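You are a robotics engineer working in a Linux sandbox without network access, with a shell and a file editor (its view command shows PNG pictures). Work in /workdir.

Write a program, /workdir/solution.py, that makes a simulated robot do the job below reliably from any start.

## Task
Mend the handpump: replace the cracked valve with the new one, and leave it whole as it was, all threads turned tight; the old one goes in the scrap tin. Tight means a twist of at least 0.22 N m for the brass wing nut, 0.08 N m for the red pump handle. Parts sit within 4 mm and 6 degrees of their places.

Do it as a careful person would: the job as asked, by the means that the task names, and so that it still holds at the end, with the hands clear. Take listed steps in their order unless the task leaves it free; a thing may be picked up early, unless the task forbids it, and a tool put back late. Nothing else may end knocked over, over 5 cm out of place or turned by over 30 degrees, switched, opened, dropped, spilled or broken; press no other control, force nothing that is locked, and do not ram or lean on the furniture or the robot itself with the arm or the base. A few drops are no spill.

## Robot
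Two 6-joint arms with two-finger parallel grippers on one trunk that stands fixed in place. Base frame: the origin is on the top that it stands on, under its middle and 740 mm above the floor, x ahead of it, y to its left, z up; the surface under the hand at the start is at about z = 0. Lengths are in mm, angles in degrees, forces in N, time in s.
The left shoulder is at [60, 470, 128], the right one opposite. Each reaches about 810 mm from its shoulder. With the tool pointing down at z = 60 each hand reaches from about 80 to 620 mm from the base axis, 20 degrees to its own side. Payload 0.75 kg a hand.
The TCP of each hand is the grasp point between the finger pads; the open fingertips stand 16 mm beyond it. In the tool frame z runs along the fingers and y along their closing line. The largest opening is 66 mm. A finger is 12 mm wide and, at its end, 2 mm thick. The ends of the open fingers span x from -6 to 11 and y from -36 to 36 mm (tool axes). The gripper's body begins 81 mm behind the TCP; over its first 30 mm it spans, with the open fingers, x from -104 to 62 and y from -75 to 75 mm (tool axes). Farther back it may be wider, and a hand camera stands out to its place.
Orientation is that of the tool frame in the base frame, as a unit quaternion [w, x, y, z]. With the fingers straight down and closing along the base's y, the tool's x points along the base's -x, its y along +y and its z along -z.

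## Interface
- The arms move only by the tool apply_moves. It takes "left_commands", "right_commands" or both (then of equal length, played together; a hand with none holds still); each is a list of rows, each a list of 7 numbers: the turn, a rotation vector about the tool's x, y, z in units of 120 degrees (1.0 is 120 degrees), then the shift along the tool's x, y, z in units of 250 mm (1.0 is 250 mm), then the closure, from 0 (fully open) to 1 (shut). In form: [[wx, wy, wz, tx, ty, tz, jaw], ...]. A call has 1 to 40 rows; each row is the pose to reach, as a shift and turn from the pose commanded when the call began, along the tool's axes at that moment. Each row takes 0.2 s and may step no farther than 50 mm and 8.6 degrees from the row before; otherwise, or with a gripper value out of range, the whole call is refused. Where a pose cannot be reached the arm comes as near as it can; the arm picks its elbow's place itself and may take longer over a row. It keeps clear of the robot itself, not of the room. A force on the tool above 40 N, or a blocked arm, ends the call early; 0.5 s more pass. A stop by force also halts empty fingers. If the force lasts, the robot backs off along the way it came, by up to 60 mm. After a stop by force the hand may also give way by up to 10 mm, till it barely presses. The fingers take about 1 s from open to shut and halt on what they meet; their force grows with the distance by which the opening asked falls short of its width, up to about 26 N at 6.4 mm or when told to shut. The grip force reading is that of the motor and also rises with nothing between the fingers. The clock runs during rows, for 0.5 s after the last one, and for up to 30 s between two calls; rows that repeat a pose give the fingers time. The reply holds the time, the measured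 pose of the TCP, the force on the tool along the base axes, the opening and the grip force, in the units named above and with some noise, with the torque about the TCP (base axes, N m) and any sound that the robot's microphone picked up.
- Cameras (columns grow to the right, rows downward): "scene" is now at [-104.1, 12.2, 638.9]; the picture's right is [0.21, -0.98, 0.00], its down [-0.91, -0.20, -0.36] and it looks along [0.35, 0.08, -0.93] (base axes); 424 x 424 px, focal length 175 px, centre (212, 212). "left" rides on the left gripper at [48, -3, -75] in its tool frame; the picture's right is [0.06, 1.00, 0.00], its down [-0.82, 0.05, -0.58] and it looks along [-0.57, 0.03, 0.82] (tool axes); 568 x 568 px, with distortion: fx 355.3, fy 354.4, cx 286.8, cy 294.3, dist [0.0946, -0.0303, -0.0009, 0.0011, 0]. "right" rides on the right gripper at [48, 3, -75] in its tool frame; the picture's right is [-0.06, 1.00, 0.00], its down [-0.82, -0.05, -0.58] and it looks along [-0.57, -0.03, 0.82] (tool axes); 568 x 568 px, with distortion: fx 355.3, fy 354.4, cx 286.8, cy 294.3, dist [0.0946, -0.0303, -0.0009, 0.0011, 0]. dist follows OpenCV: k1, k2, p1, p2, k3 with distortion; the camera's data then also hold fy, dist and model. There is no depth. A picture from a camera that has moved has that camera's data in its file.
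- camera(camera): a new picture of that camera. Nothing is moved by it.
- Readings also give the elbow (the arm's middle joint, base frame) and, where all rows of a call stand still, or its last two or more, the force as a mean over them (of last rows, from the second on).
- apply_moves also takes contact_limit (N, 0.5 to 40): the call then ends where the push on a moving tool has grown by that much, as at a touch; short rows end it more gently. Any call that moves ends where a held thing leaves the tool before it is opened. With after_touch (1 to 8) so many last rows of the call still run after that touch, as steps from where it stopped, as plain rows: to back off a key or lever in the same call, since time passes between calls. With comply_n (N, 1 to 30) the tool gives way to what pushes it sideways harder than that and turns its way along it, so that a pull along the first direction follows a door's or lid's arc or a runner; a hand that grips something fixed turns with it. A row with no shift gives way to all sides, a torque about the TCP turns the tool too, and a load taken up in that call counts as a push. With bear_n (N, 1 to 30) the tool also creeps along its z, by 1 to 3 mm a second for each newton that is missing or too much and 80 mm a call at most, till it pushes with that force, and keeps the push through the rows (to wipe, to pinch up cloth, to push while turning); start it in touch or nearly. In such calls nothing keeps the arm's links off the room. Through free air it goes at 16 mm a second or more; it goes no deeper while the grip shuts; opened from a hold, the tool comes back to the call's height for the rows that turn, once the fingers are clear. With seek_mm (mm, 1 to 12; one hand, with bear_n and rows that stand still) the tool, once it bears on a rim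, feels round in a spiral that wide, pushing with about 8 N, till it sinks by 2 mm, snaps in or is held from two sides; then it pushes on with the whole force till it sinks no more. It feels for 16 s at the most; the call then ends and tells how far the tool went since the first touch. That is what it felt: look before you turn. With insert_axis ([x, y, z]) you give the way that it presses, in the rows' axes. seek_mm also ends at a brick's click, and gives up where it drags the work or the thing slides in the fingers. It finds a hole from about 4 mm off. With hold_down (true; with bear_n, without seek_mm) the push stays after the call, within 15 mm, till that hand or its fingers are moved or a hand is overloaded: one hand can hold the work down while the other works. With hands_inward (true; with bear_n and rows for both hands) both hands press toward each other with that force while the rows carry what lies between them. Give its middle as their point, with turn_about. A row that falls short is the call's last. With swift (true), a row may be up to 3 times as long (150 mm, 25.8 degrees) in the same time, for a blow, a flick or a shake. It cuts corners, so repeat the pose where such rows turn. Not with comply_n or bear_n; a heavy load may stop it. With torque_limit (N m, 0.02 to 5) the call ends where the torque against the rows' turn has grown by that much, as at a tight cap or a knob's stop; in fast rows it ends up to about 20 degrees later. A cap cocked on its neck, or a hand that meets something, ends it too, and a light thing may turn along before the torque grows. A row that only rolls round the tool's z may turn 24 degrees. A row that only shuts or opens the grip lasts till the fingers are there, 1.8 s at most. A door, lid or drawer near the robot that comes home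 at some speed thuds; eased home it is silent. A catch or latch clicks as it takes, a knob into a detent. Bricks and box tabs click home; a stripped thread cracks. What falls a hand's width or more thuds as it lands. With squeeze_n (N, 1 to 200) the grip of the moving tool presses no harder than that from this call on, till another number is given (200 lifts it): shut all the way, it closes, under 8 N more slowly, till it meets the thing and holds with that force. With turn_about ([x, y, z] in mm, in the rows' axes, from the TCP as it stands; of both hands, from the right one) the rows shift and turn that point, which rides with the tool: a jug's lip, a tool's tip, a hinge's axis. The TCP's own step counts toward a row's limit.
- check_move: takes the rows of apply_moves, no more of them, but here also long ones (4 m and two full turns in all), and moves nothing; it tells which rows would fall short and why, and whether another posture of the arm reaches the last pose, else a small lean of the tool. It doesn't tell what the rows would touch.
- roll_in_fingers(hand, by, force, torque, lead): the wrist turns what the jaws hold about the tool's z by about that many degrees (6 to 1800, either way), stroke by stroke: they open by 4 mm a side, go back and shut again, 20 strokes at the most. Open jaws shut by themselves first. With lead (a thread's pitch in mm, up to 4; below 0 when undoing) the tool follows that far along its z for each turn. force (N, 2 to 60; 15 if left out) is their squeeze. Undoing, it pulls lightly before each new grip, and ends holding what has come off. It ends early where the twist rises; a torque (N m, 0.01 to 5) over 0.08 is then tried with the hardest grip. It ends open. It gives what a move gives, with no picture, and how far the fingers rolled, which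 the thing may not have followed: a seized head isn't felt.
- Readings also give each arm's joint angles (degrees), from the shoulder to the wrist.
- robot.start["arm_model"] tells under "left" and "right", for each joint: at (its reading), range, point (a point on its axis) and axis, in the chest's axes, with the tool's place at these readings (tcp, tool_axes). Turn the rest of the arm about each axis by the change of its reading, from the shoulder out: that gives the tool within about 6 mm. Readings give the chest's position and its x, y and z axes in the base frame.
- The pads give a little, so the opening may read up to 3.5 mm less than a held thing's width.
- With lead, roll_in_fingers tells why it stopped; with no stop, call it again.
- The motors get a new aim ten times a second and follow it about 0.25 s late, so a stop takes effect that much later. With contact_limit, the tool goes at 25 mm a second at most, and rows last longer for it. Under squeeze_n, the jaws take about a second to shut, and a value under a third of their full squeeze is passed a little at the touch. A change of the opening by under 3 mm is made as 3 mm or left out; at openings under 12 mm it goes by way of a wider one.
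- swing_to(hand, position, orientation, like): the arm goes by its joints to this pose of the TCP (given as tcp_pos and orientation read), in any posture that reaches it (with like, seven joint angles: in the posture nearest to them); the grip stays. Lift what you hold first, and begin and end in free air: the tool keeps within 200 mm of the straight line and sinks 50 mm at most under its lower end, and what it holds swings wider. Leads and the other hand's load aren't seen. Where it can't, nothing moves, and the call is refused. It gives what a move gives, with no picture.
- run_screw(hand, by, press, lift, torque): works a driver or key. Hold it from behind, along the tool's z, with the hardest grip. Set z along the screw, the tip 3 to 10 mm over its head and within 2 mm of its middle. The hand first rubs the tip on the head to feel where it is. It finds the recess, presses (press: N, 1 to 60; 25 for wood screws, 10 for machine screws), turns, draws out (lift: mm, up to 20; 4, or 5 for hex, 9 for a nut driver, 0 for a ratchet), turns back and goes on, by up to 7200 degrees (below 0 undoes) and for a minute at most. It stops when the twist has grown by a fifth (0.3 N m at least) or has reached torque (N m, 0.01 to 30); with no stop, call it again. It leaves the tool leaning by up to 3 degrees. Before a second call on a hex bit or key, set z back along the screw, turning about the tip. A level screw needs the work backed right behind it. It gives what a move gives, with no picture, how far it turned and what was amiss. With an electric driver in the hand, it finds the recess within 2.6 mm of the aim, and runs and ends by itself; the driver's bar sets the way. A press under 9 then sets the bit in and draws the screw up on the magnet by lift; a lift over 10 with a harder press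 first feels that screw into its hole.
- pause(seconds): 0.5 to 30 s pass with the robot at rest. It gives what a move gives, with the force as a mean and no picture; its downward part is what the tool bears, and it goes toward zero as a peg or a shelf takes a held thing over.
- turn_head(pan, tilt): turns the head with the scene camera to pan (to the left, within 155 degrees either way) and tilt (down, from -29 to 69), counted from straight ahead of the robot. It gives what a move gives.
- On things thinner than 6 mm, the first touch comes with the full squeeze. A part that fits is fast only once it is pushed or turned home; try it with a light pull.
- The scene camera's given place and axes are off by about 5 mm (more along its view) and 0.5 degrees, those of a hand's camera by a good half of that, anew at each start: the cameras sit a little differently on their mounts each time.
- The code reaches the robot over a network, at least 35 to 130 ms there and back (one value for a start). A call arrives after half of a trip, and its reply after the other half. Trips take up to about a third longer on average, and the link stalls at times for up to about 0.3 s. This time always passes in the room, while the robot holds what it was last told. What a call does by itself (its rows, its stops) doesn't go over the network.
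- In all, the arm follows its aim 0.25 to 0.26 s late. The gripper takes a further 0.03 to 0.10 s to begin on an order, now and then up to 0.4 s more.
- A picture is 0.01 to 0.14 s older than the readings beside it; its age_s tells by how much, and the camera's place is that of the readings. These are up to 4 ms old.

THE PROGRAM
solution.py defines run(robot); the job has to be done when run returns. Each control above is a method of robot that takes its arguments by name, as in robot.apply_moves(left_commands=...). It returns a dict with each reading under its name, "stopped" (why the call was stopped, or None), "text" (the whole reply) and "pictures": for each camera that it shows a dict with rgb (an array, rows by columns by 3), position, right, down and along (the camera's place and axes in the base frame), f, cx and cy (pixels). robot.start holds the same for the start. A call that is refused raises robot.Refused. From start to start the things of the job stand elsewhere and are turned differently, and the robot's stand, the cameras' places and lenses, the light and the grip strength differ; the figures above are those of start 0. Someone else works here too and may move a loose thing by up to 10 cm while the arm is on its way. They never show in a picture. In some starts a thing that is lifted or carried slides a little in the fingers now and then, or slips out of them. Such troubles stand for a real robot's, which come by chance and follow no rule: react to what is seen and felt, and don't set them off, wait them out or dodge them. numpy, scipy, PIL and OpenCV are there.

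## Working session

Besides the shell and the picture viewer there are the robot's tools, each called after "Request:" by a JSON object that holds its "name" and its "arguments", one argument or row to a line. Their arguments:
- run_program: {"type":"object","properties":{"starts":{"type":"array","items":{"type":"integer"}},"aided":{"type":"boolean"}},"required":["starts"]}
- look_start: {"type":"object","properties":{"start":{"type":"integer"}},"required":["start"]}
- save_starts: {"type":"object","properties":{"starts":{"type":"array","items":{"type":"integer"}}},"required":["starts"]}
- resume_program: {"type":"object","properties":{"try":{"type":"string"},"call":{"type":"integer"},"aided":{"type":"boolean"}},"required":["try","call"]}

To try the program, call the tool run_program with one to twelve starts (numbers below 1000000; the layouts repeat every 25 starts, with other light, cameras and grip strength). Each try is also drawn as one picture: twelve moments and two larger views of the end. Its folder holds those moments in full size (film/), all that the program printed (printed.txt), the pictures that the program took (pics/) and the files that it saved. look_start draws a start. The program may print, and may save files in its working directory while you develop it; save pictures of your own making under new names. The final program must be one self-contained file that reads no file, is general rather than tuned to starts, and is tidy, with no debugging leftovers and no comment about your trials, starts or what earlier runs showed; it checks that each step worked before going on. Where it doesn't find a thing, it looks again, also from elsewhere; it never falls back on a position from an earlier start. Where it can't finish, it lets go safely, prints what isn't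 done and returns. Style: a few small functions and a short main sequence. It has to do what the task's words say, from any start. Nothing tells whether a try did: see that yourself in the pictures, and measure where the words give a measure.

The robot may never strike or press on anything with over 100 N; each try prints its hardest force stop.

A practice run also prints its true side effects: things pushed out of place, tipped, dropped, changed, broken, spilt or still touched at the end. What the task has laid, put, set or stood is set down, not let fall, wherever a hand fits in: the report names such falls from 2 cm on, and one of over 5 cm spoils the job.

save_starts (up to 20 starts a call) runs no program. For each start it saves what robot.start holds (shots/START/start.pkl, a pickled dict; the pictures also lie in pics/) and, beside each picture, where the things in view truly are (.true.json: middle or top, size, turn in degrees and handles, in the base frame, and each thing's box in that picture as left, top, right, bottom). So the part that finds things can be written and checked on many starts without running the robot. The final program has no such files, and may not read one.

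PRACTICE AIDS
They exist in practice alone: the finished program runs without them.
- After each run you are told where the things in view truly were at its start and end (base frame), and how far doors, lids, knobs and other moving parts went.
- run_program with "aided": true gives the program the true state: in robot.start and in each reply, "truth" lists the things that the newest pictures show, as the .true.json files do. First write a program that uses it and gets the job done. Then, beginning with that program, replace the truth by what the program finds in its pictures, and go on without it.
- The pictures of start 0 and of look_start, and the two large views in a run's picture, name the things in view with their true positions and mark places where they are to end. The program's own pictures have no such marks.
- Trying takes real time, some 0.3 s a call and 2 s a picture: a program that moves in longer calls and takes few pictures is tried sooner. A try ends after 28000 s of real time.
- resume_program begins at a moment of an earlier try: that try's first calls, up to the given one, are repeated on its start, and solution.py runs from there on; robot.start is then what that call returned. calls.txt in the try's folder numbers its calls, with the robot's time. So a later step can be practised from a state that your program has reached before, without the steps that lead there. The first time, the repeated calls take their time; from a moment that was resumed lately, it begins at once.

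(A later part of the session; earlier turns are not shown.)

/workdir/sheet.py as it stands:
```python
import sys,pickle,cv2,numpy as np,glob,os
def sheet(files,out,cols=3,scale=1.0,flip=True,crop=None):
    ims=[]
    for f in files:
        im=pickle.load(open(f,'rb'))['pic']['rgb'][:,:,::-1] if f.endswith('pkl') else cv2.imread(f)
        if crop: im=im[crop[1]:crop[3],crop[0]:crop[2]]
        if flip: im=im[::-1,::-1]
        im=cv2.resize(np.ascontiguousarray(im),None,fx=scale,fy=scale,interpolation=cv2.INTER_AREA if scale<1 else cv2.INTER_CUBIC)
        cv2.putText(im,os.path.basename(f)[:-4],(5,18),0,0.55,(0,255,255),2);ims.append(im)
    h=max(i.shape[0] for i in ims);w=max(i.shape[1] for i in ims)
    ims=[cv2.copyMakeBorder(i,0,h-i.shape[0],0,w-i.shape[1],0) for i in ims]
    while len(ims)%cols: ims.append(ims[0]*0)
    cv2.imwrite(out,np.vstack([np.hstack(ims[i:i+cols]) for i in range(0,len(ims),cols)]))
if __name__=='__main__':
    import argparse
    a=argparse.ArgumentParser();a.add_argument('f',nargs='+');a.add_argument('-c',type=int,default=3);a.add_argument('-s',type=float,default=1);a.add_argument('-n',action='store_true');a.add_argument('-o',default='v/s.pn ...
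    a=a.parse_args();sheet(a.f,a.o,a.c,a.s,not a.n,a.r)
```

Request:
{"name": "run_program", "arguments": {
  "starts": [1,2,3,4,5,9,10,12,13,17,21,23],
  "aided": true
}}

```text
start 1: the program ran to its end; ended at 71 s after 62 calls; force stops 0; side effects: none; picture: runs/017_start1/film.png
truly, at the start (base frame, mm): new valve middle [237.0, 150.0, 11.0], turned 8.0 degrees; pump barrel middle [105.0, 80.0, 85.0], turned -90.0 degrees; pump head plate middle [130.0, 80.0, 141.0], turned -90.0 degrees; brass wing nut middle [130.0, 140.0, 158.0], turned -90.0 degrees; brass wing nut middle [130.0, 20.0, 158.0], turned -90.0 degrees; red pump handle middle [130.0, 80.0, 215.0], turned -90.0 degrees; cis scrap top [93.0, -214.0, 4.0], turned -55.0 degrees; leaflet middle [427.0, 285.0, 133.0], turned -93.0 degrees; press ring middle [280.0, -160.0, 18.0], turned -98.0 degrees
truly, at the end (base frame, mm): new valve middle [237.0, 150.0, 11.0], turned 8.0 degrees; pump barrel middle [105.0, 80.0, 85.0], turned -90.0 degrees; pump head plate middle [130.0, 80.0, 141.0], turned -90.0 degrees; brass wing nut middle [130.0, 140.0, 158.0], turned -90.0 degrees; brass wing nut middle [130.0, 20.0, 158.0], turned -90.0 degrees; red pump handle middle [130.0, 80.0, 215.0], turned -90.0 degrees; cis scrap top [93.0, -214.0, 4.0], turned -55.0 degrees; leaflet middle [427.0, 285.0, 133.0], turned -93.0 degrees; press ring middle [280.0, -160.0, 18.0], turned -98.0 degrees; scrap tin middle [93.0, -214.0, 15.0], turned -55.0 degrees
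left 0 [2.] [0. 0. 0. 0. 0. 0.]
left 1 [0.9  1.88 0.44 1.29] [-0.2   0.1  -0.4  -0.    0.6   0.31]
left 2 [2.3] [-0.2   0.1  -0.4  -0.    0.6   0.31]
left 3 [1.34 0.49 0.99 0.63] [ 0.07 -0.02 -0.13  0.15  0.17  0.13]
left 4 [2.65 1.63 0.65 1.83] [-0.12 -0.04 -0.27  0.49  0.17 -0.39]
left 5 [3.01] [-0.12 -0.04 -0.27  0.49  0.17 -0.39]
left 6 [3.78] [-0.12 -0.04 -0.27  0.49  0.17 -0.39]
left 7 [1.2] [-0.12 -0.04 -0.27  0.49  0.17 -0.39]
right 0 [9.02] [0. 0. 0. 0. 0. 0.]
right 1 [7.29 1.15 2.07 1.19] [ 0.   -0.53 -0.59  1.22  0.26 -0.6 ]
right 2 [4.3] [ 0.   -0.53 -0.59  1.22  0.26 -0.6 ]
right 3 [2.41 1.67 1.45 0.92] [ 0.17 -0.83 -0.18  0.89  0.3   0.05]
right 4 [4.4  1.38 1.8  2.15] [-0.19 -0.95  0.04  0.8  -0.61 -0.13]
right 5 [5.32] [-0.19 -0.95  0.04  0.8  -0.61 -0.13]
right 6 [2.29] [-0.19 -0.95  0.04  0.8  -0.61 -0.13]
70.7 143.04580450057983

start 2: the program ran to its end; ended at 65 s after 62 calls; force stops 0; side effects: none; picture: runs/017_start2/film.png
truly, at the start (base frame, mm): new valve middle [0.0, 225.0, 11.0], turned -49.0 degrees; pump barrel middle [105.0, 80.0, 85.0], turned -90.0 degrees; pump head plate middle [130.0, 80.0, 141.0], turned -90.0 degrees; red pump handle middle [130.0, 80.0, 215.0], turned -90.0 degrees; cis scrap top [96.0, -277.0, 4.0], turned -72.0 degrees; leaflet middle [341.0, 326.0, 133.0], turned -103.0 degrees; scrap tin middle [96.0, -277.0, 15.0], turned -72.0 degrees; press ring middle [280.0, -160.0, 18.0], turned -98.0 degrees
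truly, at the end (base frame, mm): new valve middle [0.0, 225.0, 11.0], turned -49.0 degrees; pump barrel middle [105.0, 80.0, 85.0], turned -90.0 degrees; pump head plate middle [130.0, 80.0, 141.0], turned -90.0 degrees; brass wing nut middle [130.0, 20.0, 158.0], turned -90.0 degrees; red pump handle middle [130.0, 80.0, 215.0], turned -90.0 degrees; cis scrap top [96.0, -277.0, 4.0], turned -72.0 degrees; leaflet middle [341.0, 326.0, 133.0], turned -103.0 degrees; press ring middle [280.0, -160.0, 18.0], turned -98.0 degrees; scrap tin middle [96.0, -277.0, 15.0], turned -72.0 degrees
left 0 [2.85] [0. 0. 0. 0. 0. 0.]
left 1 [1.61 0.72 0.33 0.33] [ 0.38  0.55 -0.53 -0.26 -0.03  0.66]
left 2 [1.82] [ 0.38  0.55 -0.53 -0.26 -0.03  0.66]
left 3 [3.26 0.98 2.16 0.83] [ 0.08 -0.04 -0.04  0.23  0.04  0.15]
left 4 [3.54 1.28 1.13 0.57] [-0.06 -0.25 -0.2   0.33 -0.19  0.16]
left 5 [2.54] [-0.06 -0.25 -0.2   0.33 -0.19  0.16]
left 6 [2.73] [-0.06 -0.25 -0.2   0.33 -0.19  0.16]
left 7 [0.56] [-0.06 -0.25 -0.2   0.33 -0.19  0.16]
right 0 [8.68] [0. 0. 0. 0. 0. 0.]
right 1 [8.29 2.69 0.54 1.81] [-0.27 -0.25 -0.79  1.53  0.35 -0.64]
right 2 [8.19] [-0.27 -0.25 -0.79  1.53  0.35 -0.64]
right 3 [6.81 0.72 0.9  0.56] [ 0.33 -0.94  0.01  1.03  0.08 -0.21]
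right 4 [7.91 1.74 0.89 1.26] [-0.22 -0.86 -0.52  1.03 -0.06 -0.21]
right 5 [3.15] [-0.22 -0.86 -0.52  1.03 -0.06 -0.21]
right 6 [2.42] [-0.22 -0.86 -0.52  1.03 -0.06 -0.21]
64.7 143.1294846534729

start 3: the program ran to its end; ended at 65 s after 62 calls; force stops 0; side effects: none; picture: runs/017_start3/film.png
truly, at the start (base frame, mm): new valve middle [39.0, 303.0, 11.0], turned 21.0 degrees; pump barrel middle [105.0, 80.0, 85.0], turned -90.0 degrees; pump piston middle [130.0, 80.0, 130.0], turned -90.0 degrees; pump head plate middle [130.0, 80.0, 141.0], turned -90.0 degrees; brass wing nut middle [130.0, 140.0, 158.0], turned -90.0 degrees; brass wing nut middle [130.0, 20.0, 158.0], turned -90.0 degrees; red pump handle middle [130.0, 80.0, 215.0], turned -90.0 degrees; cis scrap top [113.0, -212.0, 4.0], turned -92.0 degrees; leaflet middle [433.0, 263.0, 133.0], turned -91.0 degrees; press ring middle [280.0, -160.0, 18.0], turned -98.0 degrees; scrap tin middle [113.0, -212.0, 15.0], turned -92.0 degrees
truly, at the end (base frame, mm): new valve middle [39.0, 303.0, 11.0], turned 21.0 degrees; pump barrel middle [105.0, 80.0, 85.0], turned -90.0 degrees; pump piston middle [130.0, 80.0, 130.0], turned -90.0 degrees; pump head plate middle [130.0, 80.0, 141.0], turned -90.0 degrees; brass wing nut middle [130.0, 140.0, 158.0], turned -90.0 degrees; brass wing nut middle [130.0, 20.0, 158.0], turned -90.0 degrees; red pump handle middle [130.0, 80.0, 215.0], turned -90.0 degrees; cis scrap top [113.0, -212.0, 4.0], turned -92.0 degrees; leaflet middle [433.0, 263.0, 133.0], turned -91.0 degrees; press ring middle [280.0, -160.0, 18.0], turned -98.0 degrees; scrap tin middle [113.0, -212.0, 15.0], turned -92.0 degrees
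left 0 [3.71] [0. 0. 0. 0. 0. 0.]
left 1 [2.39 0.82 0.84 0.94] [ 0.39 -0.04 -0.3   0.02 -0.06  0.63]
left 2 [2.21] [ 0.39 -0.04 -0.3   0.02 -0.06  0.63]
left 3 [0.95 2.09 0.55 0.63] [ 0.39  0.03  0.08  0.54 -0.38 -0.49]
left 4 [2.79 0.99 2.   1.4 ] [ 0.06 -0.27 -0.08  0.69 -0.19 -0.45]
left 5 [4.02] [ 0.06 -0.27 -0.08  0.69 -0.19 -0.45]
left 6 [4.83] [ 0.06 -0.27 -0.08  0.69 -0.19 -0.45]
left 7 [5.14] [ 0.06 -0.27 -0.08  0.69 -0.19 -0.45]
right 0 [7.87] [0. 0. 0. 0. 0. 0.]
right 1 [7.94 2.37 1.41 0.97] [ 0.14 -0.56 -0.42  0.79  0.21  0.29]
right 2 [4.05] [ 0.14 -0.56 -0.42  0.79  0.21  0.29]
right 3 [3.48 1.36 0.58 3.26] [ 0.27 -0.44 -0.39  0.86  0.23 -0.02]
right 4 [7.48 3.85 0.87 0.76] [-0.11 -1.09  0.27  1.22 -0.38 -0.46]
right 5 [3.42] [-0.11 -1.09  0.27  1.22 -0.38 -0.46]
right 6 [3.58] [-0.11 -1.09  0.27  1.22 -0.38 -0.46]
65.3 124.3587601184845

start 4: the program ran to its end; ended at 68 s after 62 calls; force stops 0; side effects: none; picture: runs/017_start4/film.png
truly, at the start (base frame, mm): new valve middle [234.0, 86.0, 11.0], turned -13.0 degrees; pump barrel middle [105.0, 80.0, 85.0], turned -90.0 degrees; pump head plate middle [130.0, 80.0, 141.0], turned -90.0 degrees; brass wing nut middle [130.0, 140.0, 158.0], turned -90.0 degrees; brass wing nut middle [130.0, 20.0, 158.0], turned -90.0 degrees; red pump handle middle [130.0, 80.0, 215.0], turned -90.0 degrees; cis scrap top [32.0, -209.0, 4.0], turned -79.0 degrees; leaflet middle [424.0, 366.0, 133.0], turned -84.0 degrees; press ring middle [280.0, -160.0, 18.0], turned -98.0 degrees
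truly, at the end (base frame, mm): new valve middle [234.0, 86.0, 11.0], turned -13.0 degrees; pump barrel middle [105.0, 80.0, 85.0], turned -90.0 degrees; pump piston middle [130.0, 80.0, 130.0], turned -90.0 degrees; pump head plate middle [130.0, 80.0, 141.0], turned -90.0 degrees; brass wing nut middle [130.0, 140.0, 158.0], turned -90.0 degrees; brass wing nut middle [130.0, 20.0, 158.0], turned -90.0 degrees; red pump handle middle [130.0, 80.0, 215.0], turned -90.0 degrees; cis scrap top [32.0, -209.0, 4.0], turned -79.0 degrees; leaflet middle [424.0, 366.0, 133.0], turned -84.0 degrees; press ring middle [280.0, -160.0, 18.0], turned -98.0 degrees; scrap tin middle [32.0, -209.0, 15.0], turned -79.0 degrees
left 0 [1.9] [0. 0. 0. 0. 0. 0.]
left 1 [3.06 3.06 2.27 1.37] [-0.43 -0.59 -0.06 -0.18  0.88  0.4 ]
left 2 [7.13] [-0.43 -0.59 -0.06 -0.18  0.88  0.4 ]
left 3 [3.13 1.83 1.04 1.57] [ 0.19 -0.29  0.01  0.34  0.02  0.53]
left 4 [2.08 0.86 1.05 0.9 ] [-0.06 -0.18 -0.21  0.46  0.11  0.17]
left 5 [1.76] [-0.06 -0.18 -0.21  0.46  0.11  0.17]
left 6 [1.08] [-0.06 -0.18 -0.21  0.46  0.11  0.17]
left 7 [3.31] [-0.06 -0.18 -0.21  0.46  0.11  0.17]
right 0 [9.43] [0. 0. 0. 0. 0. 0.]
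right 1 [6.96 2.19 0.53 2.31] [-0.08 -0.6  -0.36  1.35 -0.22 -0.67]
right 2 [6.48] [-0.08 -0.6  -0.36  1.35 -0.22 -0.67]
right 3 [5.36 0.36 2.37 0.93] [ 0.02 -0.53 -0.16  0.8   0.25 -0.38]
right 4 [6.06 4.75 0.48 0.54] [ 0.   -1.31  0.54  0.83 -0.61 -0.01]
right 5 [2.5] [ 0.   -1.31  0.54  0.83 -0.61 -0.01]
right 6 [1.12] [ 0.   -1.31  0.54  0.83 -0.61 -0.01]
67.8 142.5916781425476

start 5: the program ran to its end; ended at 70 s after 62 calls; force stops 0; side effects: none; picture: runs/017_start5/film.png
truly, at the start (base frame, mm): new valve middle [7.0, 229.0, 11.0], turned -55.0 degrees; pump barrel middle [105.0, 80.0, 85.0], turned -90.0 degrees; pump piston middle [130.0, 80.0, 130.0], turned -90.0 degrees; pump head plate middle [130.0, 80.0, 141.0], turned -90.0 degrees; brass wing nut middle [130.0, 140.0, 158.0], turned -90.0 degrees; brass wing nut middle [130.0, 20.0, 158.0], turned -90.0 degrees; red pump handle middle [130.0, 80.0, 215.0], turned -90.0 degrees; cis scrap top [49.0, -147.0, 4.0], turned -77.0 degrees; leaflet middle [302.0, 281.0, 133.0], turned -92.0 degrees; press ring middle [280.0, -160.0, 18.0], turned -98.0 degrees
truly, at the end (base frame, mm): new valve middle [7.0, 229.0, 11.0], turned -55.0 degrees; pump barrel middle [105.0, 80.0, 85.0], turned -90.0 degrees; pump piston middle [130.0, 80.0, 130.0], turned -90.0 degrees; pump head plate middle [130.0, 80.0, 141.0], turned -90.0 degrees; brass wing nut middle [130.0, 140.0, 158.0], turned -90.0 degrees; brass wing nut middle [130.0, 20.0, 158.0], turned -90.0 degrees; red pump handle middle [130.0, 80.0, 215.0], turned -90.0 degrees; cis scrap top [49.0, -147.0, 4.0], turned -77.0 degrees; leaflet middle [302.0, 281.0, 133.0], turned -92.0 degrees; press ring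 middle [280.0, -160.0, 18.0], turned -98.0 degrees; scrap tin middle [49.0, -147.0, 15.0], turned -77.0 degrees
left 0 [3.65] [0. 0. 0. 0. 0. 0.]
left 1 [3.27 2.47 1.25 1.33] [ 0.32 -0.17 -0.29 -0.03  0.29  0.92]
left 2 [2.55] [ 0.32 -0.17 -0.29 -0.03  0.29  0.92]
left 3 [3.88 0.3  1.43 0.7 ] [-0.05 -0.14 -0.31  1.09  0.34 -0.14]
left 4 [4.16 0.9  1.43 1.14] [-0.29 -0.28 -0.45  0.94  0.41 -0.34]
left 5 [4.51] [-0.29 -0.28 -0.45  0.94  0.41 -0.34]
left 6 [3.77] [-0.29 -0.28 -0.45  0.94  0.41 -0.34]
left 7 [2.61] [-0.29 -0.28 -0.45  0.94  0.41 -0.34]
right 0 [7.57] [0. 0. 0. 0. 0. 0.]
right 1 [5.61 1.86 1.24 1.2 ] [ 0.07 -0.22 -0.44  1.34 -0.13 -0.51]
right 2 [4.88] [ 0.07 -0.22 -0.44  1.34 -0.13 -0.51]
right 3 [4.18 1.44 1.55 1.03] [ 0.24 -0.8   0.27  1.16 -0.09 -0.69]
right 4 [6.8  1.32 1.32 1.83] [-0.07 -0.89 -0.06  0.77 -0.16 -0.04]
right 5 [4.19] [-0.07 -0.89 -0.06  0.77 -0.16 -0.04]
right 6 [1.69] [-0.07 -0.89 -0.06  0.77 -0.16 -0.04]
69.9 152.46399188041687

start 9: the program ran to its end; ended at 69 s after 62 calls; force stops 0; side effects: none; picture: runs/017_start9/film.png
truly, at the start (base frame, mm): new valve middle [16.0, 310.0, 11.0], turned -88.0 degrees; pump barrel middle [105.0, 80.0, 85.0], turned -90.0 degrees; pump piston middle [130.0, 80.0, 130.0], turned -90.0 degrees; pump head plate middle [130.0, 80.0, 141.0], turned -90.0 degrees; brass wing nut middle [130.0, 20.0, 158.0], turned -90.0 degrees; red pump handle middle [130.0, 80.0, 215.0], turned -90.0 degrees; cis scrap top [29.0, -156.0, 4.0], turned -88.0 degrees; leaflet middle [436.0, 411.0, 133.0], turned -80.0 degrees; press ring middle [280.0, -160.0, 18.0], turned -98.0 degrees
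truly, at the end (base frame, mm): new valve middle [16.0, 310.0, 11.0], turned -88.0 degrees; pump barrel middle [105.0, 80.0, 85.0], turned -90.0 degrees; pump piston middle [130.0, 80.0, 130.0], turned -90.0 degrees; pump head plate middle [130.0, 80.0, 141.0], turned -90.0 degrees; brass wing nut middle [130.0, 20.0, 158.0], turned -90.0 degrees; red pump handle middle [130.0, 80.0, 215.0], turned -90.0 degrees; cis scrap top [29.0, -156.0, 4.0], turned -88.0 degrees; leaflet middle [436.0, 411.0, 133.0], turned -80.0 degrees; press ring middle [280.0, -160.0, 18.0], turned -98.0 degrees
left 0 [1.72] [0. 0. 0. 0. 0. 0.]
left 1 [2.08 0.91 0.8  0.58] [-0.18  0.1  -0.38 -0.03  0.45  0.27]
left 2 [3.84] [-0.18  0.1  -0.38 -0.03  0.45  0.27]
left 3 [2.43 0.88 0.89 0.51] [ 0.17 -0.41 -0.2   0.12  0.05  0.47]
left 4 [1.62 1.73 0.26 0.2 ] [ 0.   -0.22 -0.27  0.73  0.09 -0.37]
left 5 [2.13] [ 0.   -0.22 -0.27  0.73  0.09 -0.37]
left 6 [2.08] [ 0.   -0.22 -0.27  0.73  0.09 -0.37]
left 7 [1.63] [ 0.   -0.22 -0.27  0.73  0.09 -0.37]
right 0 [8.] [0. 0. 0. 0. 0. 0.]
right 1 [7.34 1.85 1.09 2.07] [-0.16 -0.51 -0.23  1.76 -0.08 -0.92]
right 2 [7.98] [-0.16 -0.51 -0.23  1.76 -0.08 -0.92]
right 3 [5.36 0.81 0.84 1.87] [ 0.22 -0.66 -0.05  1.17  0.14 -0.2 ]
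right 4 [7.83 1.1  0.75 0.72] [-0.4  -0.86 -0.27  1.28 -0.03 -0.29]
right 5 [2.42] [-0.4  -0.86 -0.27  1.28 -0.03 -0.29]
right 6 [2.4] [-0.4  -0.86 -0.27  1.28 -0.03 -0.29]
68.9 128.11540913581848

start 10: the program ran to its end; ended at 70 s after 62 calls; force stops 0; side effects: none; picture: runs/017_start10/film.png
truly, at the start (base frame, mm): new valve middle [102.0, 193.0, 11.0], turned 76.0 degrees; pump barrel middle [105.0, 80.0, 85.0], turned -90.0 degrees; pump head plate middle [130.0, 80.0, 141.0], turned -90.0 degrees; brass wing nut middle [130.0, 20.0, 158.0], turned -90.0 degrees; red pump handle middle [130.0, 80.0, 215.0], turned -90.0 degrees; cis scrap top [45.0, -156.0, 4.0], turned -98.0 degrees; leaflet middle [337.0, 254.0, 133.0], turned -104.0 degrees; press ring middle [280.0, -160.0, 18.0], turned -98.0 degrees
truly, at the end (base frame, mm): new valve middle [102.0, 193.0, 11.0], turned 76.0 degrees; pump barrel middle [105.0, 80.0, 85.0], turned -90.0 degrees; pump head plate middle [130.0, 80.0, 141.0], turned -90.0 degrees; brass wing nut middle [130.0, 20.0, 158.0], turned -90.0 degrees; red pump handle middle [130.0, 80.0, 215.0], turned -90.0 degrees; cis scrap top [45.0, -156.0, 4.0], turned -98.0 degrees; leaflet middle [337.0, 254.0, 133.0], turned -104.0 degrees; press ring middle [280.0, -160.0, 18.0], turned -98.0 degrees; scrap tin middle [45.0, -156.0, 15.0], turned -98.0 degrees
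left 0 [2.54] [0. 0. 0. 0. 0. 0.]
left 1 [1.34 1.36 1.15 1.77] [ 0.41  0.01 -0.29  0.02  0.12  0.62]
left 2 [2.74] [ 0.41  0.01 -0.29  0.02  0.12  0.62]
left 3 [1.87 0.65 0.57 0.79] [-0.13 -0.08 -0.1   0.64  0.08 -0.26]
left 4 [2.21 1.3  1.76 1.12] [-0.19 -0.2  -0.26  0.44  0.08  0.01]
left 5 [1.49] [-0.19 -0.2  -0.26  0.44  0.08  0.01]
left 6 [3.47] [-0.19 -0.2  -0.26  0.44  0.08  0.01]
left 7 [2.01] [-0.19 -0.2  -0.26  0.44  0.08  0.01]
right 0 [9.81] [0. 0. 0. 0. 0. 0.]
right 1 [6.72 1.78 2.   1.64] [ 0.05 -0.37 -0.55  1.61 -0.1  -0.7 ]
right 2 [6.03] [ 0.05 -0.37 -0.55  1.61 -0.1  -0.7 ]
right 3 [4.55 0.59 0.69 0.82] [ 0.18 -0.79  0.1   1.11  0.05 -0.57]
right 4 [9.55 3.85 1.55 0.61] [-0.   -0.78 -0.51  0.72 -0.03 -0.25]
right 5 [3.63] [-0.   -0.78 -0.51  0.72 -0.03 -0.25]
right 6 [1.79] [-0.   -0.78 -0.51  0.72 -0.03 -0.25]
70.2 148.3405954837799

start 12: the program ran to its end; ended at 65 s after 62 calls; force stops 0; side effects: none; picture: runs/017_start12/film.png
truly, at the start (base frame, mm): new valve middle [217.0, 246.0, 11.0], turned 177.0 degrees; pump barrel middle [105.0, 80.0, 85.0], turned -90.0 degrees; pump head plate middle [130.0, 80.0, 141.0], turned -90.0 degrees; brass wing nut middle [130.0, 140.0, 158.0], turned -90.0 degrees; brass wing nut middle [130.0, 20.0, 158.0], turned -90.0 degrees; red pump handle middle [130.0, 80.0, 215.0], turned -90.0 degrees; cis scrap top [110.0, -185.0, 4.0], turned -127.0 degrees; leaflet middle [403.0, 410.0, 133.0], turned -87.0 degrees; press ring middle [280.0, -160.0, 18.0], turned -98.0 degrees
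truly, at the end (base frame, mm): new valve middle [217.0, 246.0, 11.0], turned 177.0 degrees; pump barrel middle [105.0, 80.0, 85.0], turned -90.0 degrees; pump head plate middle [130.0, 80.0, 141.0], turned -90.0 degrees; brass wing nut middle [130.0, 140.0, 158.0], turned -90.0 degrees; brass wing nut middle [130.0, 20.0, 158.0], turned -90.0 degrees; red pump handle middle [130.0, 80.0, 215.0], turned -90.0 degrees; cis scrap top [110.0, -185.0, 4.0], turned -127.0 degrees; leaflet middle [403.0, 410.0, 133.0], turned -87.0 degrees; press ring middle [280.0, -160.0, 18.0], turned -98.0 degrees; scrap tin middle [110.0, -185.0, 15.0], turned -127.0 degrees
left 0 [2.64] [0. 0. 0. 0. 0. 0.]
left 1 [1.42 0.99 1.54 0.58] [ 0.46  0.17 -0.12 -0.42  0.1   1.1 ]
left 2 [2.34] [ 0.46  0.17 -0.12 -0.42  0.1   1.1 ]
left 3 [3.25 0.85 1.02 0.74] [-0.16 -0.11 -0.13  0.36  0.08  0.07]
left 4 [2.64 1.46 1.02 1.83] [-0.08 -0.25 -0.06  0.48 -0.15  0.09]
left 5 [2.77] [-0.08 -0.25 -0.06  0.48 -0.15  0.09]
left 6 [3.75] [-0.08 -0.25 -0.06  0.48 -0.15  0.09]
left 7 [2.03] [-0.08 -0.25 -0.06  0.48 -0.15  0.09]
right 0 [7.93] [0. 0. 0. 0. 0. 0.]
right 1 [7.15 1.62 0.77 1.56] [-0.13 -0.67 -0.03  2.14  0.04 -1.23]
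right 2 [5.71] [-0.13 -0.67 -0.03  2.14  0.04 -1.23]
right 3 [4.63 1.24 0.77 0.89] [ 0.16 -0.68 -0.03  1.15  0.12 -0.42]
right 4 [8.76 3.75 2.48 2.25] [-0.21 -0.72 -0.24  0.82 -0.18 -0.09]
right 5 [5.14] [-0.21 -0.72 -0.24  0.82 -0.18 -0.09]
right 6 [1.41] [-0.21 -0.72 -0.24  0.82 -0.18 -0.09]
64.7 144.23570442199707

start 13: the program ran to its end; ended at 68 s after 62 calls; force stops 0; side effects: none; picture: runs/017_start13/film.png
truly, at the start (base frame, mm): new valve middle [35.0, 109.0, 11.0], turned 136.0 degrees; pump barrel middle [105.0, 80.0, 85.0], turned -90.0 degrees; pump piston middle [130.0, 80.0, 130.0], turned -90.0 degrees; pump head plate middle [130.0, 80.0, 141.0], turned -90.0 degrees; brass wing nut middle [130.0, 140.0, 158.0], turned -90.0 degrees; brass wing nut middle [130.0, 20.0, 158.0], turned -90.0 degrees; red pump handle middle [130.0, 80.0, 215.0], turned -90.0 degrees; cis scrap top [35.0, -218.0, 4.0], turned -80.0 degrees; leaflet middle [378.0, 382.0, 133.0], turned -79.0 degrees; press ring middle [280.0, -160.0, 18.0], turned -98.0 degrees
truly, at the end (base frame, mm): new valve middle [35.0, 109.0, 11.0], turned 136.0 degrees; pump barrel middle [105.0, 80.0, 85.0], turned -90.0 degrees; pump piston middle [130.0, 80.0, 130.0], turned -90.0 degrees; pump head plate middle [130.0, 80.0, 141.0], turned -90.0 degrees; brass wing nut middle [130.0, 140.0, 158.0], turned -90.0 degrees; brass wing nut middle [130.0, 20.0, 158.0], turned -90.0 degrees; red pump handle middle [130.0, 80.0, 215.0], turned -90.0 degrees; cis scrap top [35.0, -218.0, 4.0], turned -80.0 degrees; leaflet middle [378.0, 382.0, 133.0], turned -79.0 degrees; press ring middle [280.0, -160.0, 18.0], turned -98.0 degrees; scrap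 tin middle [35.0, -218.0, 15.0], turned -80.0 degrees
left 0 [2.3] [0. 0. 0. 0. 0. 0.]
left 1 [3.48 1.09 1.02 0.4 ] [ 0.28 -0.26 -0.31 -0.16  0.33  1.02]
left 2 [2.37] [ 0.28 -0.26 -0.31 -0.16  0.33  1.02]
left 3 [1.62 0.81 0.83 1.97] [ 0.34 -0.17 -0.2   0.35  0.21  0.18]
left 4 [3.39 1.46 0.37 0.79] [ 0.08 -0.24 -0.25  0.62 -0.14 -0.13]
left 5 [3.06] [ 0.08 -0.24 -0.25  0.62 -0.14 -0.13]
left 6 [4.7] [ 0.08 -0.24 -0.25  0.62 -0.14 -0.13]
left 7 [2.2] [ 0.08 -0.24 -0.25  0.62 -0.14 -0.13]
right 0 [8.93] [0. 0. 0. 0. 0. 0.]
right 1 [7.16 1.7  1.18 1.1 ] [ 0.01 -0.56 -0.37  1.52  0.06 -0.79]
right 2 [5.23] [ 0.01 -0.56 -0.37  1.52  0.06 -0.79]
right 3 [3.47 1.74 0.83 1.51] [ 0.03 -0.64 -0.05  1.2   0.44 -0.68]
right 4 [7.65 2.49 1.35 0.93] [-0.12 -0.96 -0.12  0.99 -0.31 -0.2 ]
right 5 [3.63] [-0.12 -0.96 -0.12  0.99 -0.31 -0.2 ]
right 6 [2.2] [-0.12 -0.96 -0.12  0.99 -0.31 -0.2 ]
67.6 140.40056014060974

start 17: the program ran to its end; ended at 66 s after 62 calls; force stops 0; side effects: none; picture: runs/017_start17/film.png
truly, at the start (base frame, mm): new valve middle [85.0, 270.0, 11.0], turned 32.0 degrees; pump barrel middle [105.0, 80.0, 85.0], turned -90.0 degrees; pump piston middle [130.0, 80.0, 130.0], turned -90.0 degrees; pump head plate middle [130.0, 80.0, 141.0], turned -90.0 degrees; brass wing nut middle [130.0, 140.0, 158.0], turned -90.0 degrees; brass wing nut middle [130.0, 20.0, 158.0], turned -90.0 degrees; red pump handle middle [130.0, 80.0, 215.0], turned -90.0 degrees; cis scrap top [9.0, -186.0, 4.0], turned -72.0 degrees; leaflet middle [304.0, 339.0, 133.0], turned -98.0 degrees; press ring middle [280.0, -160.0, 18.0], turned -98.0 degrees
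truly, at the end (base frame, mm): new valve middle [85.0, 270.0, 11.0], turned 32.0 degrees; pump barrel middle [105.0, 80.0, 85.0], turned -90.0 degrees; pump piston middle [130.0, 80.0, 130.0], turned -90.0 degrees; pump head plate middle [130.0, 80.0, 141.0], turned -90.0 degrees; brass wing nut middle [130.0, 140.0, 158.0], turned -90.0 degrees; brass wing nut middle [130.0, 20.0, 158.0], turned -90.0 degrees; red pump handle middle [130.0, 80.0, 215.0], turned -90.0 degrees; cis scrap top [9.0, -186.0, 4.0], turned -72.0 degrees; leaflet middle [304.0, 339.0, 133.0], turned -98.0 degrees; press ring middle [280.0, -160.0, 18.0], turned -98.0 degrees
left 0 [1.77] [0. 0. 0. 0. 0. 0.]
left 1 [1.51 1.31 2.45 0.65] [ 0.32  0.11 -0.57 -0.11  0.09  0.49]
left 2 [1.39] [ 0.32  0.11 -0.57 -0.11  0.09  0.49]
left 3 [0.91 2.05 2.27 0.87] [ 0.19 -0.01  0.05  0.49 -0.1  -0.13]
left 4 [4.25 0.98 1.49 0.78] [-0.13 -0.46  0.09  0.61 -0.17 -0.04]
left 5 [3.54] [-0.13 -0.46  0.09  0.61 -0.17 -0.04]
left 6 [4.57] [-0.13 -0.46  0.09  0.61 -0.17 -0.04]
left 7 [1.69] [-0.13 -0.46  0.09  0.61 -0.17 -0.04]
right 0 [8.36] [0. 0. 0. 0. 0. 0.]
right 1 [6.72 2.12 2.37 1.6 ] [-0.07 -0.36 -0.16  1.48 -0.41 -0.74]
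right 2 [4.64] [-0.07 -0.36 -0.16  1.48 -0.41 -0.74]
right 3 [4.12 1.92 1.91 2.9 ] [ 0.15 -0.74  0.54  0.99 -0.17 -0.49]
right 4 [8.06 2.39 0.96 1.45] [-0.17 -0.94 -0.01  0.94 -0.19 -0.27]
right 5 [2.45] [-0.17 -0.94 -0.01  0.94 -0.19 -0.27]
right 6 [2.79] [-0.17 -0.94 -0.01  0.94 -0.19 -0.27]
65.8 123.71002006530762

start 21: the program ran to its end; ended at 67 s after 62 calls; force stops 0; side effects: none; picture: runs/017_start21/film.png
truly, at the start (base frame, mm): pump barrel middle [105.0, 80.0, 85.0], turned -90.0 degrees; pump head plate middle [130.0, 80.0, 141.0], turned -90.0 degrees; leaflet middle [351.0, 331.0, 133.0], turned -93.0 degrees; scrap tin middle [139.0, -256.0, 15.0], turned -113.0 degrees; press ring middle [280.0, -160.0, 18.0], turned -98.0 degrees
truly, at the end (base frame, mm): new valve middle [105.0, 259.0, 11.0], turned -119.0 degrees; pump barrel middle [105.0, 80.0, 85.0], turned -90.0 degrees; pump piston middle [130.0, 80.0, 130.0], turned -90.0 degrees; pump head plate middle [130.0, 80.0, 141.0], turned -90.0 degrees; brass wing nut middle [130.0, 20.0, 158.0], turned -90.0 degrees; red pump handle middle [130.0, 80.0, 215.0], turned -90.0 degrees; cis scrap top [139.0, -256.0, 4.0], turned -113.0 degrees; leaflet middle [351.0, 331.0, 133.0], turned -93.0 degrees; scrap tin middle [139.0, -256.0, 15.0], turned -113.0 degrees; press ring middle [280.0, -160.0, 18.0], turned -98.0 degrees
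left 0 [1.62] [0. 0. 0. 0. 0. 0.]
left 1 [2.27 0.75 0.82 0.18] [ 0.44  0.22 -0.21  0.1   0.01  0.78]
left 2 [0.83] [ 0.44  0.22 -0.21  0.1   0.01  0.78]
left 3 [2.63 0.61 0.9  1.29] [-0.05  0.03 -0.24  0.79 -0.32 -0.02]
left 4 [2.7  2.53 3.21 1.56] [-0.3  -0.2  -0.33  1.14  0.07 -0.61]
left 5 [2.76] [-0.3  -0.2  -0.33  1.14  0.07 -0.61]
left 6 [4.77] [-0.3  -0.2  -0.33  1.14  0.07 -0.61]
left 7 [1.4] [-0.3  -0.2  -0.33  1.14  0.07 -0.61]
right 0 [7.38] [0. 0. 0. 0. 0. 0.]
right 1 [6.42 1.18 1.08 0.72] [-0.14 -0.33 -0.23  2.11  0.24 -1.15]
right 2 [3.48] [-0.14 -0.33 -0.23  2.11  0.24 -1.15]
right 3 [3.74 1.37 1.15 0.71] [-0.   -0.49 -0.26  0.92  0.42 -0.18]
right 4 [8.3  3.19 1.02 2.6 ] [-0.2  -0.72 -0.37  0.85 -0.13 -0.03]
right 5 [6.57] [-0.2  -0.72 -0.37  0.85 -0.13 -0.03]
right 6 [3.54] [-0.2  -0.72 -0.37  0.85 -0.13 -0.03]
67.2 126.93061590194702

start 23: the program ran to its end; ended at 65 s after 62 calls; force stops 0; side effects: none; picture: runs/017_start23/film.png
truly, at the start (base frame, mm): pump barrel middle [105.0, 80.0, 85.0], turned -90.0 degrees; pump head plate middle [130.0, 80.0, 141.0], turned -90.0 degrees; leaflet middle [384.0, 265.0, 133.0], turned -100.0 degrees; scrap tin middle [141.0, -258.0, 15.0], turned -66.0 degrees; press ring middle [280.0, -160.0, 18.0], turned -98.0 degrees
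truly, at the end (base frame, mm): pump barrel middle [105.0, 80.0, 85.0], turned -90.0 degrees; pump head plate middle [130.0, 80.0, 141.0], turned -90.0 degrees; brass wing nut middle [130.0, 140.0, 158.0], turned -90.0 degrees; brass wing nut middle [130.0, 20.0, 158.0], turned -90.0 degrees; red pump handle middle [130.0, 80.0, 215.0], turned -90.0 degrees; cis scrap top [141.0, -258.0, 4.0], turned -66.0 degrees; leaflet middle [384.0, 265.0, 133.0], turned -100.0 degrees; scrap tin middle [141.0, -258.0, 15.0], turned -66.0 degrees; press ring middle [280.0, -160.0, 18.0], turned -98.0 degrees
left 0 [1.72] [0. 0. 0. 0. 0. 0.]
left 1 [2.34 1.71 1.07 2.  ] [ 0.2   0.29 -0.5   0.05  0.28  0.68]
left 2 [2.81] [ 0.2   0.29 -0.5   0.05  0.28  0.68]
left 3 [0.63 0.71 2.25 1.17] [ 0.14 -0.09  0.05  0.4   0.05 -0.16]
left 4 [4.79 2.07 1.61 1.13] [-0.31 -0.31 -0.14  0.65 -0.08 -0.51]
left 5 [2.82] [-0.31 -0.31 -0.14  0.65 -0.08 -0.51]
left 6 [2.79] [-0.31 -0.31 -0.14  0.65 -0.08 -0.51]
left 7 [1.17] [-0.31 -0.31 -0.14  0.65 -0.08 -0.51]
right 0 [8.42] [0. 0. 0. 0. 0. 0.]
right 1 [6.23 1.65 0.68 0.89] [ 0.15 -0.44 -0.22  1.28 -0.09 -0.39]
right 2 [3.8] [ 0.15 -0.44 -0.22  1.28 -0.09 -0.39]
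right 3 [2.8  0.55 1.25 3.12] [ 0.26 -0.62 -0.18  1.1   0.03 -0.33]
right 4 [7.33 3.04 1.74 1.17] [ 0.   -0.99 -0.07  1.06 -0.28 -0.07]
right 5 [2.08] [ 0.   -0.99 -0.07  1.06 -0.28 -0.07]
right 6 [4.98] [ 0.   -0.99 -0.07  1.06 -0.28 -0.07]
65.2 141.79442048072815
```

```bash
cd /workdir
python3 sheet.py runs/017_start10/*.pkl -c 6 -s 0.55 -o v/a.png; python3 sheet.py runs/017_start*/005l_v.pkl runs/017_start*/014r_v.pkl -c 8 -s 0.42 -o v/b.png
```

```text
(no output)
```

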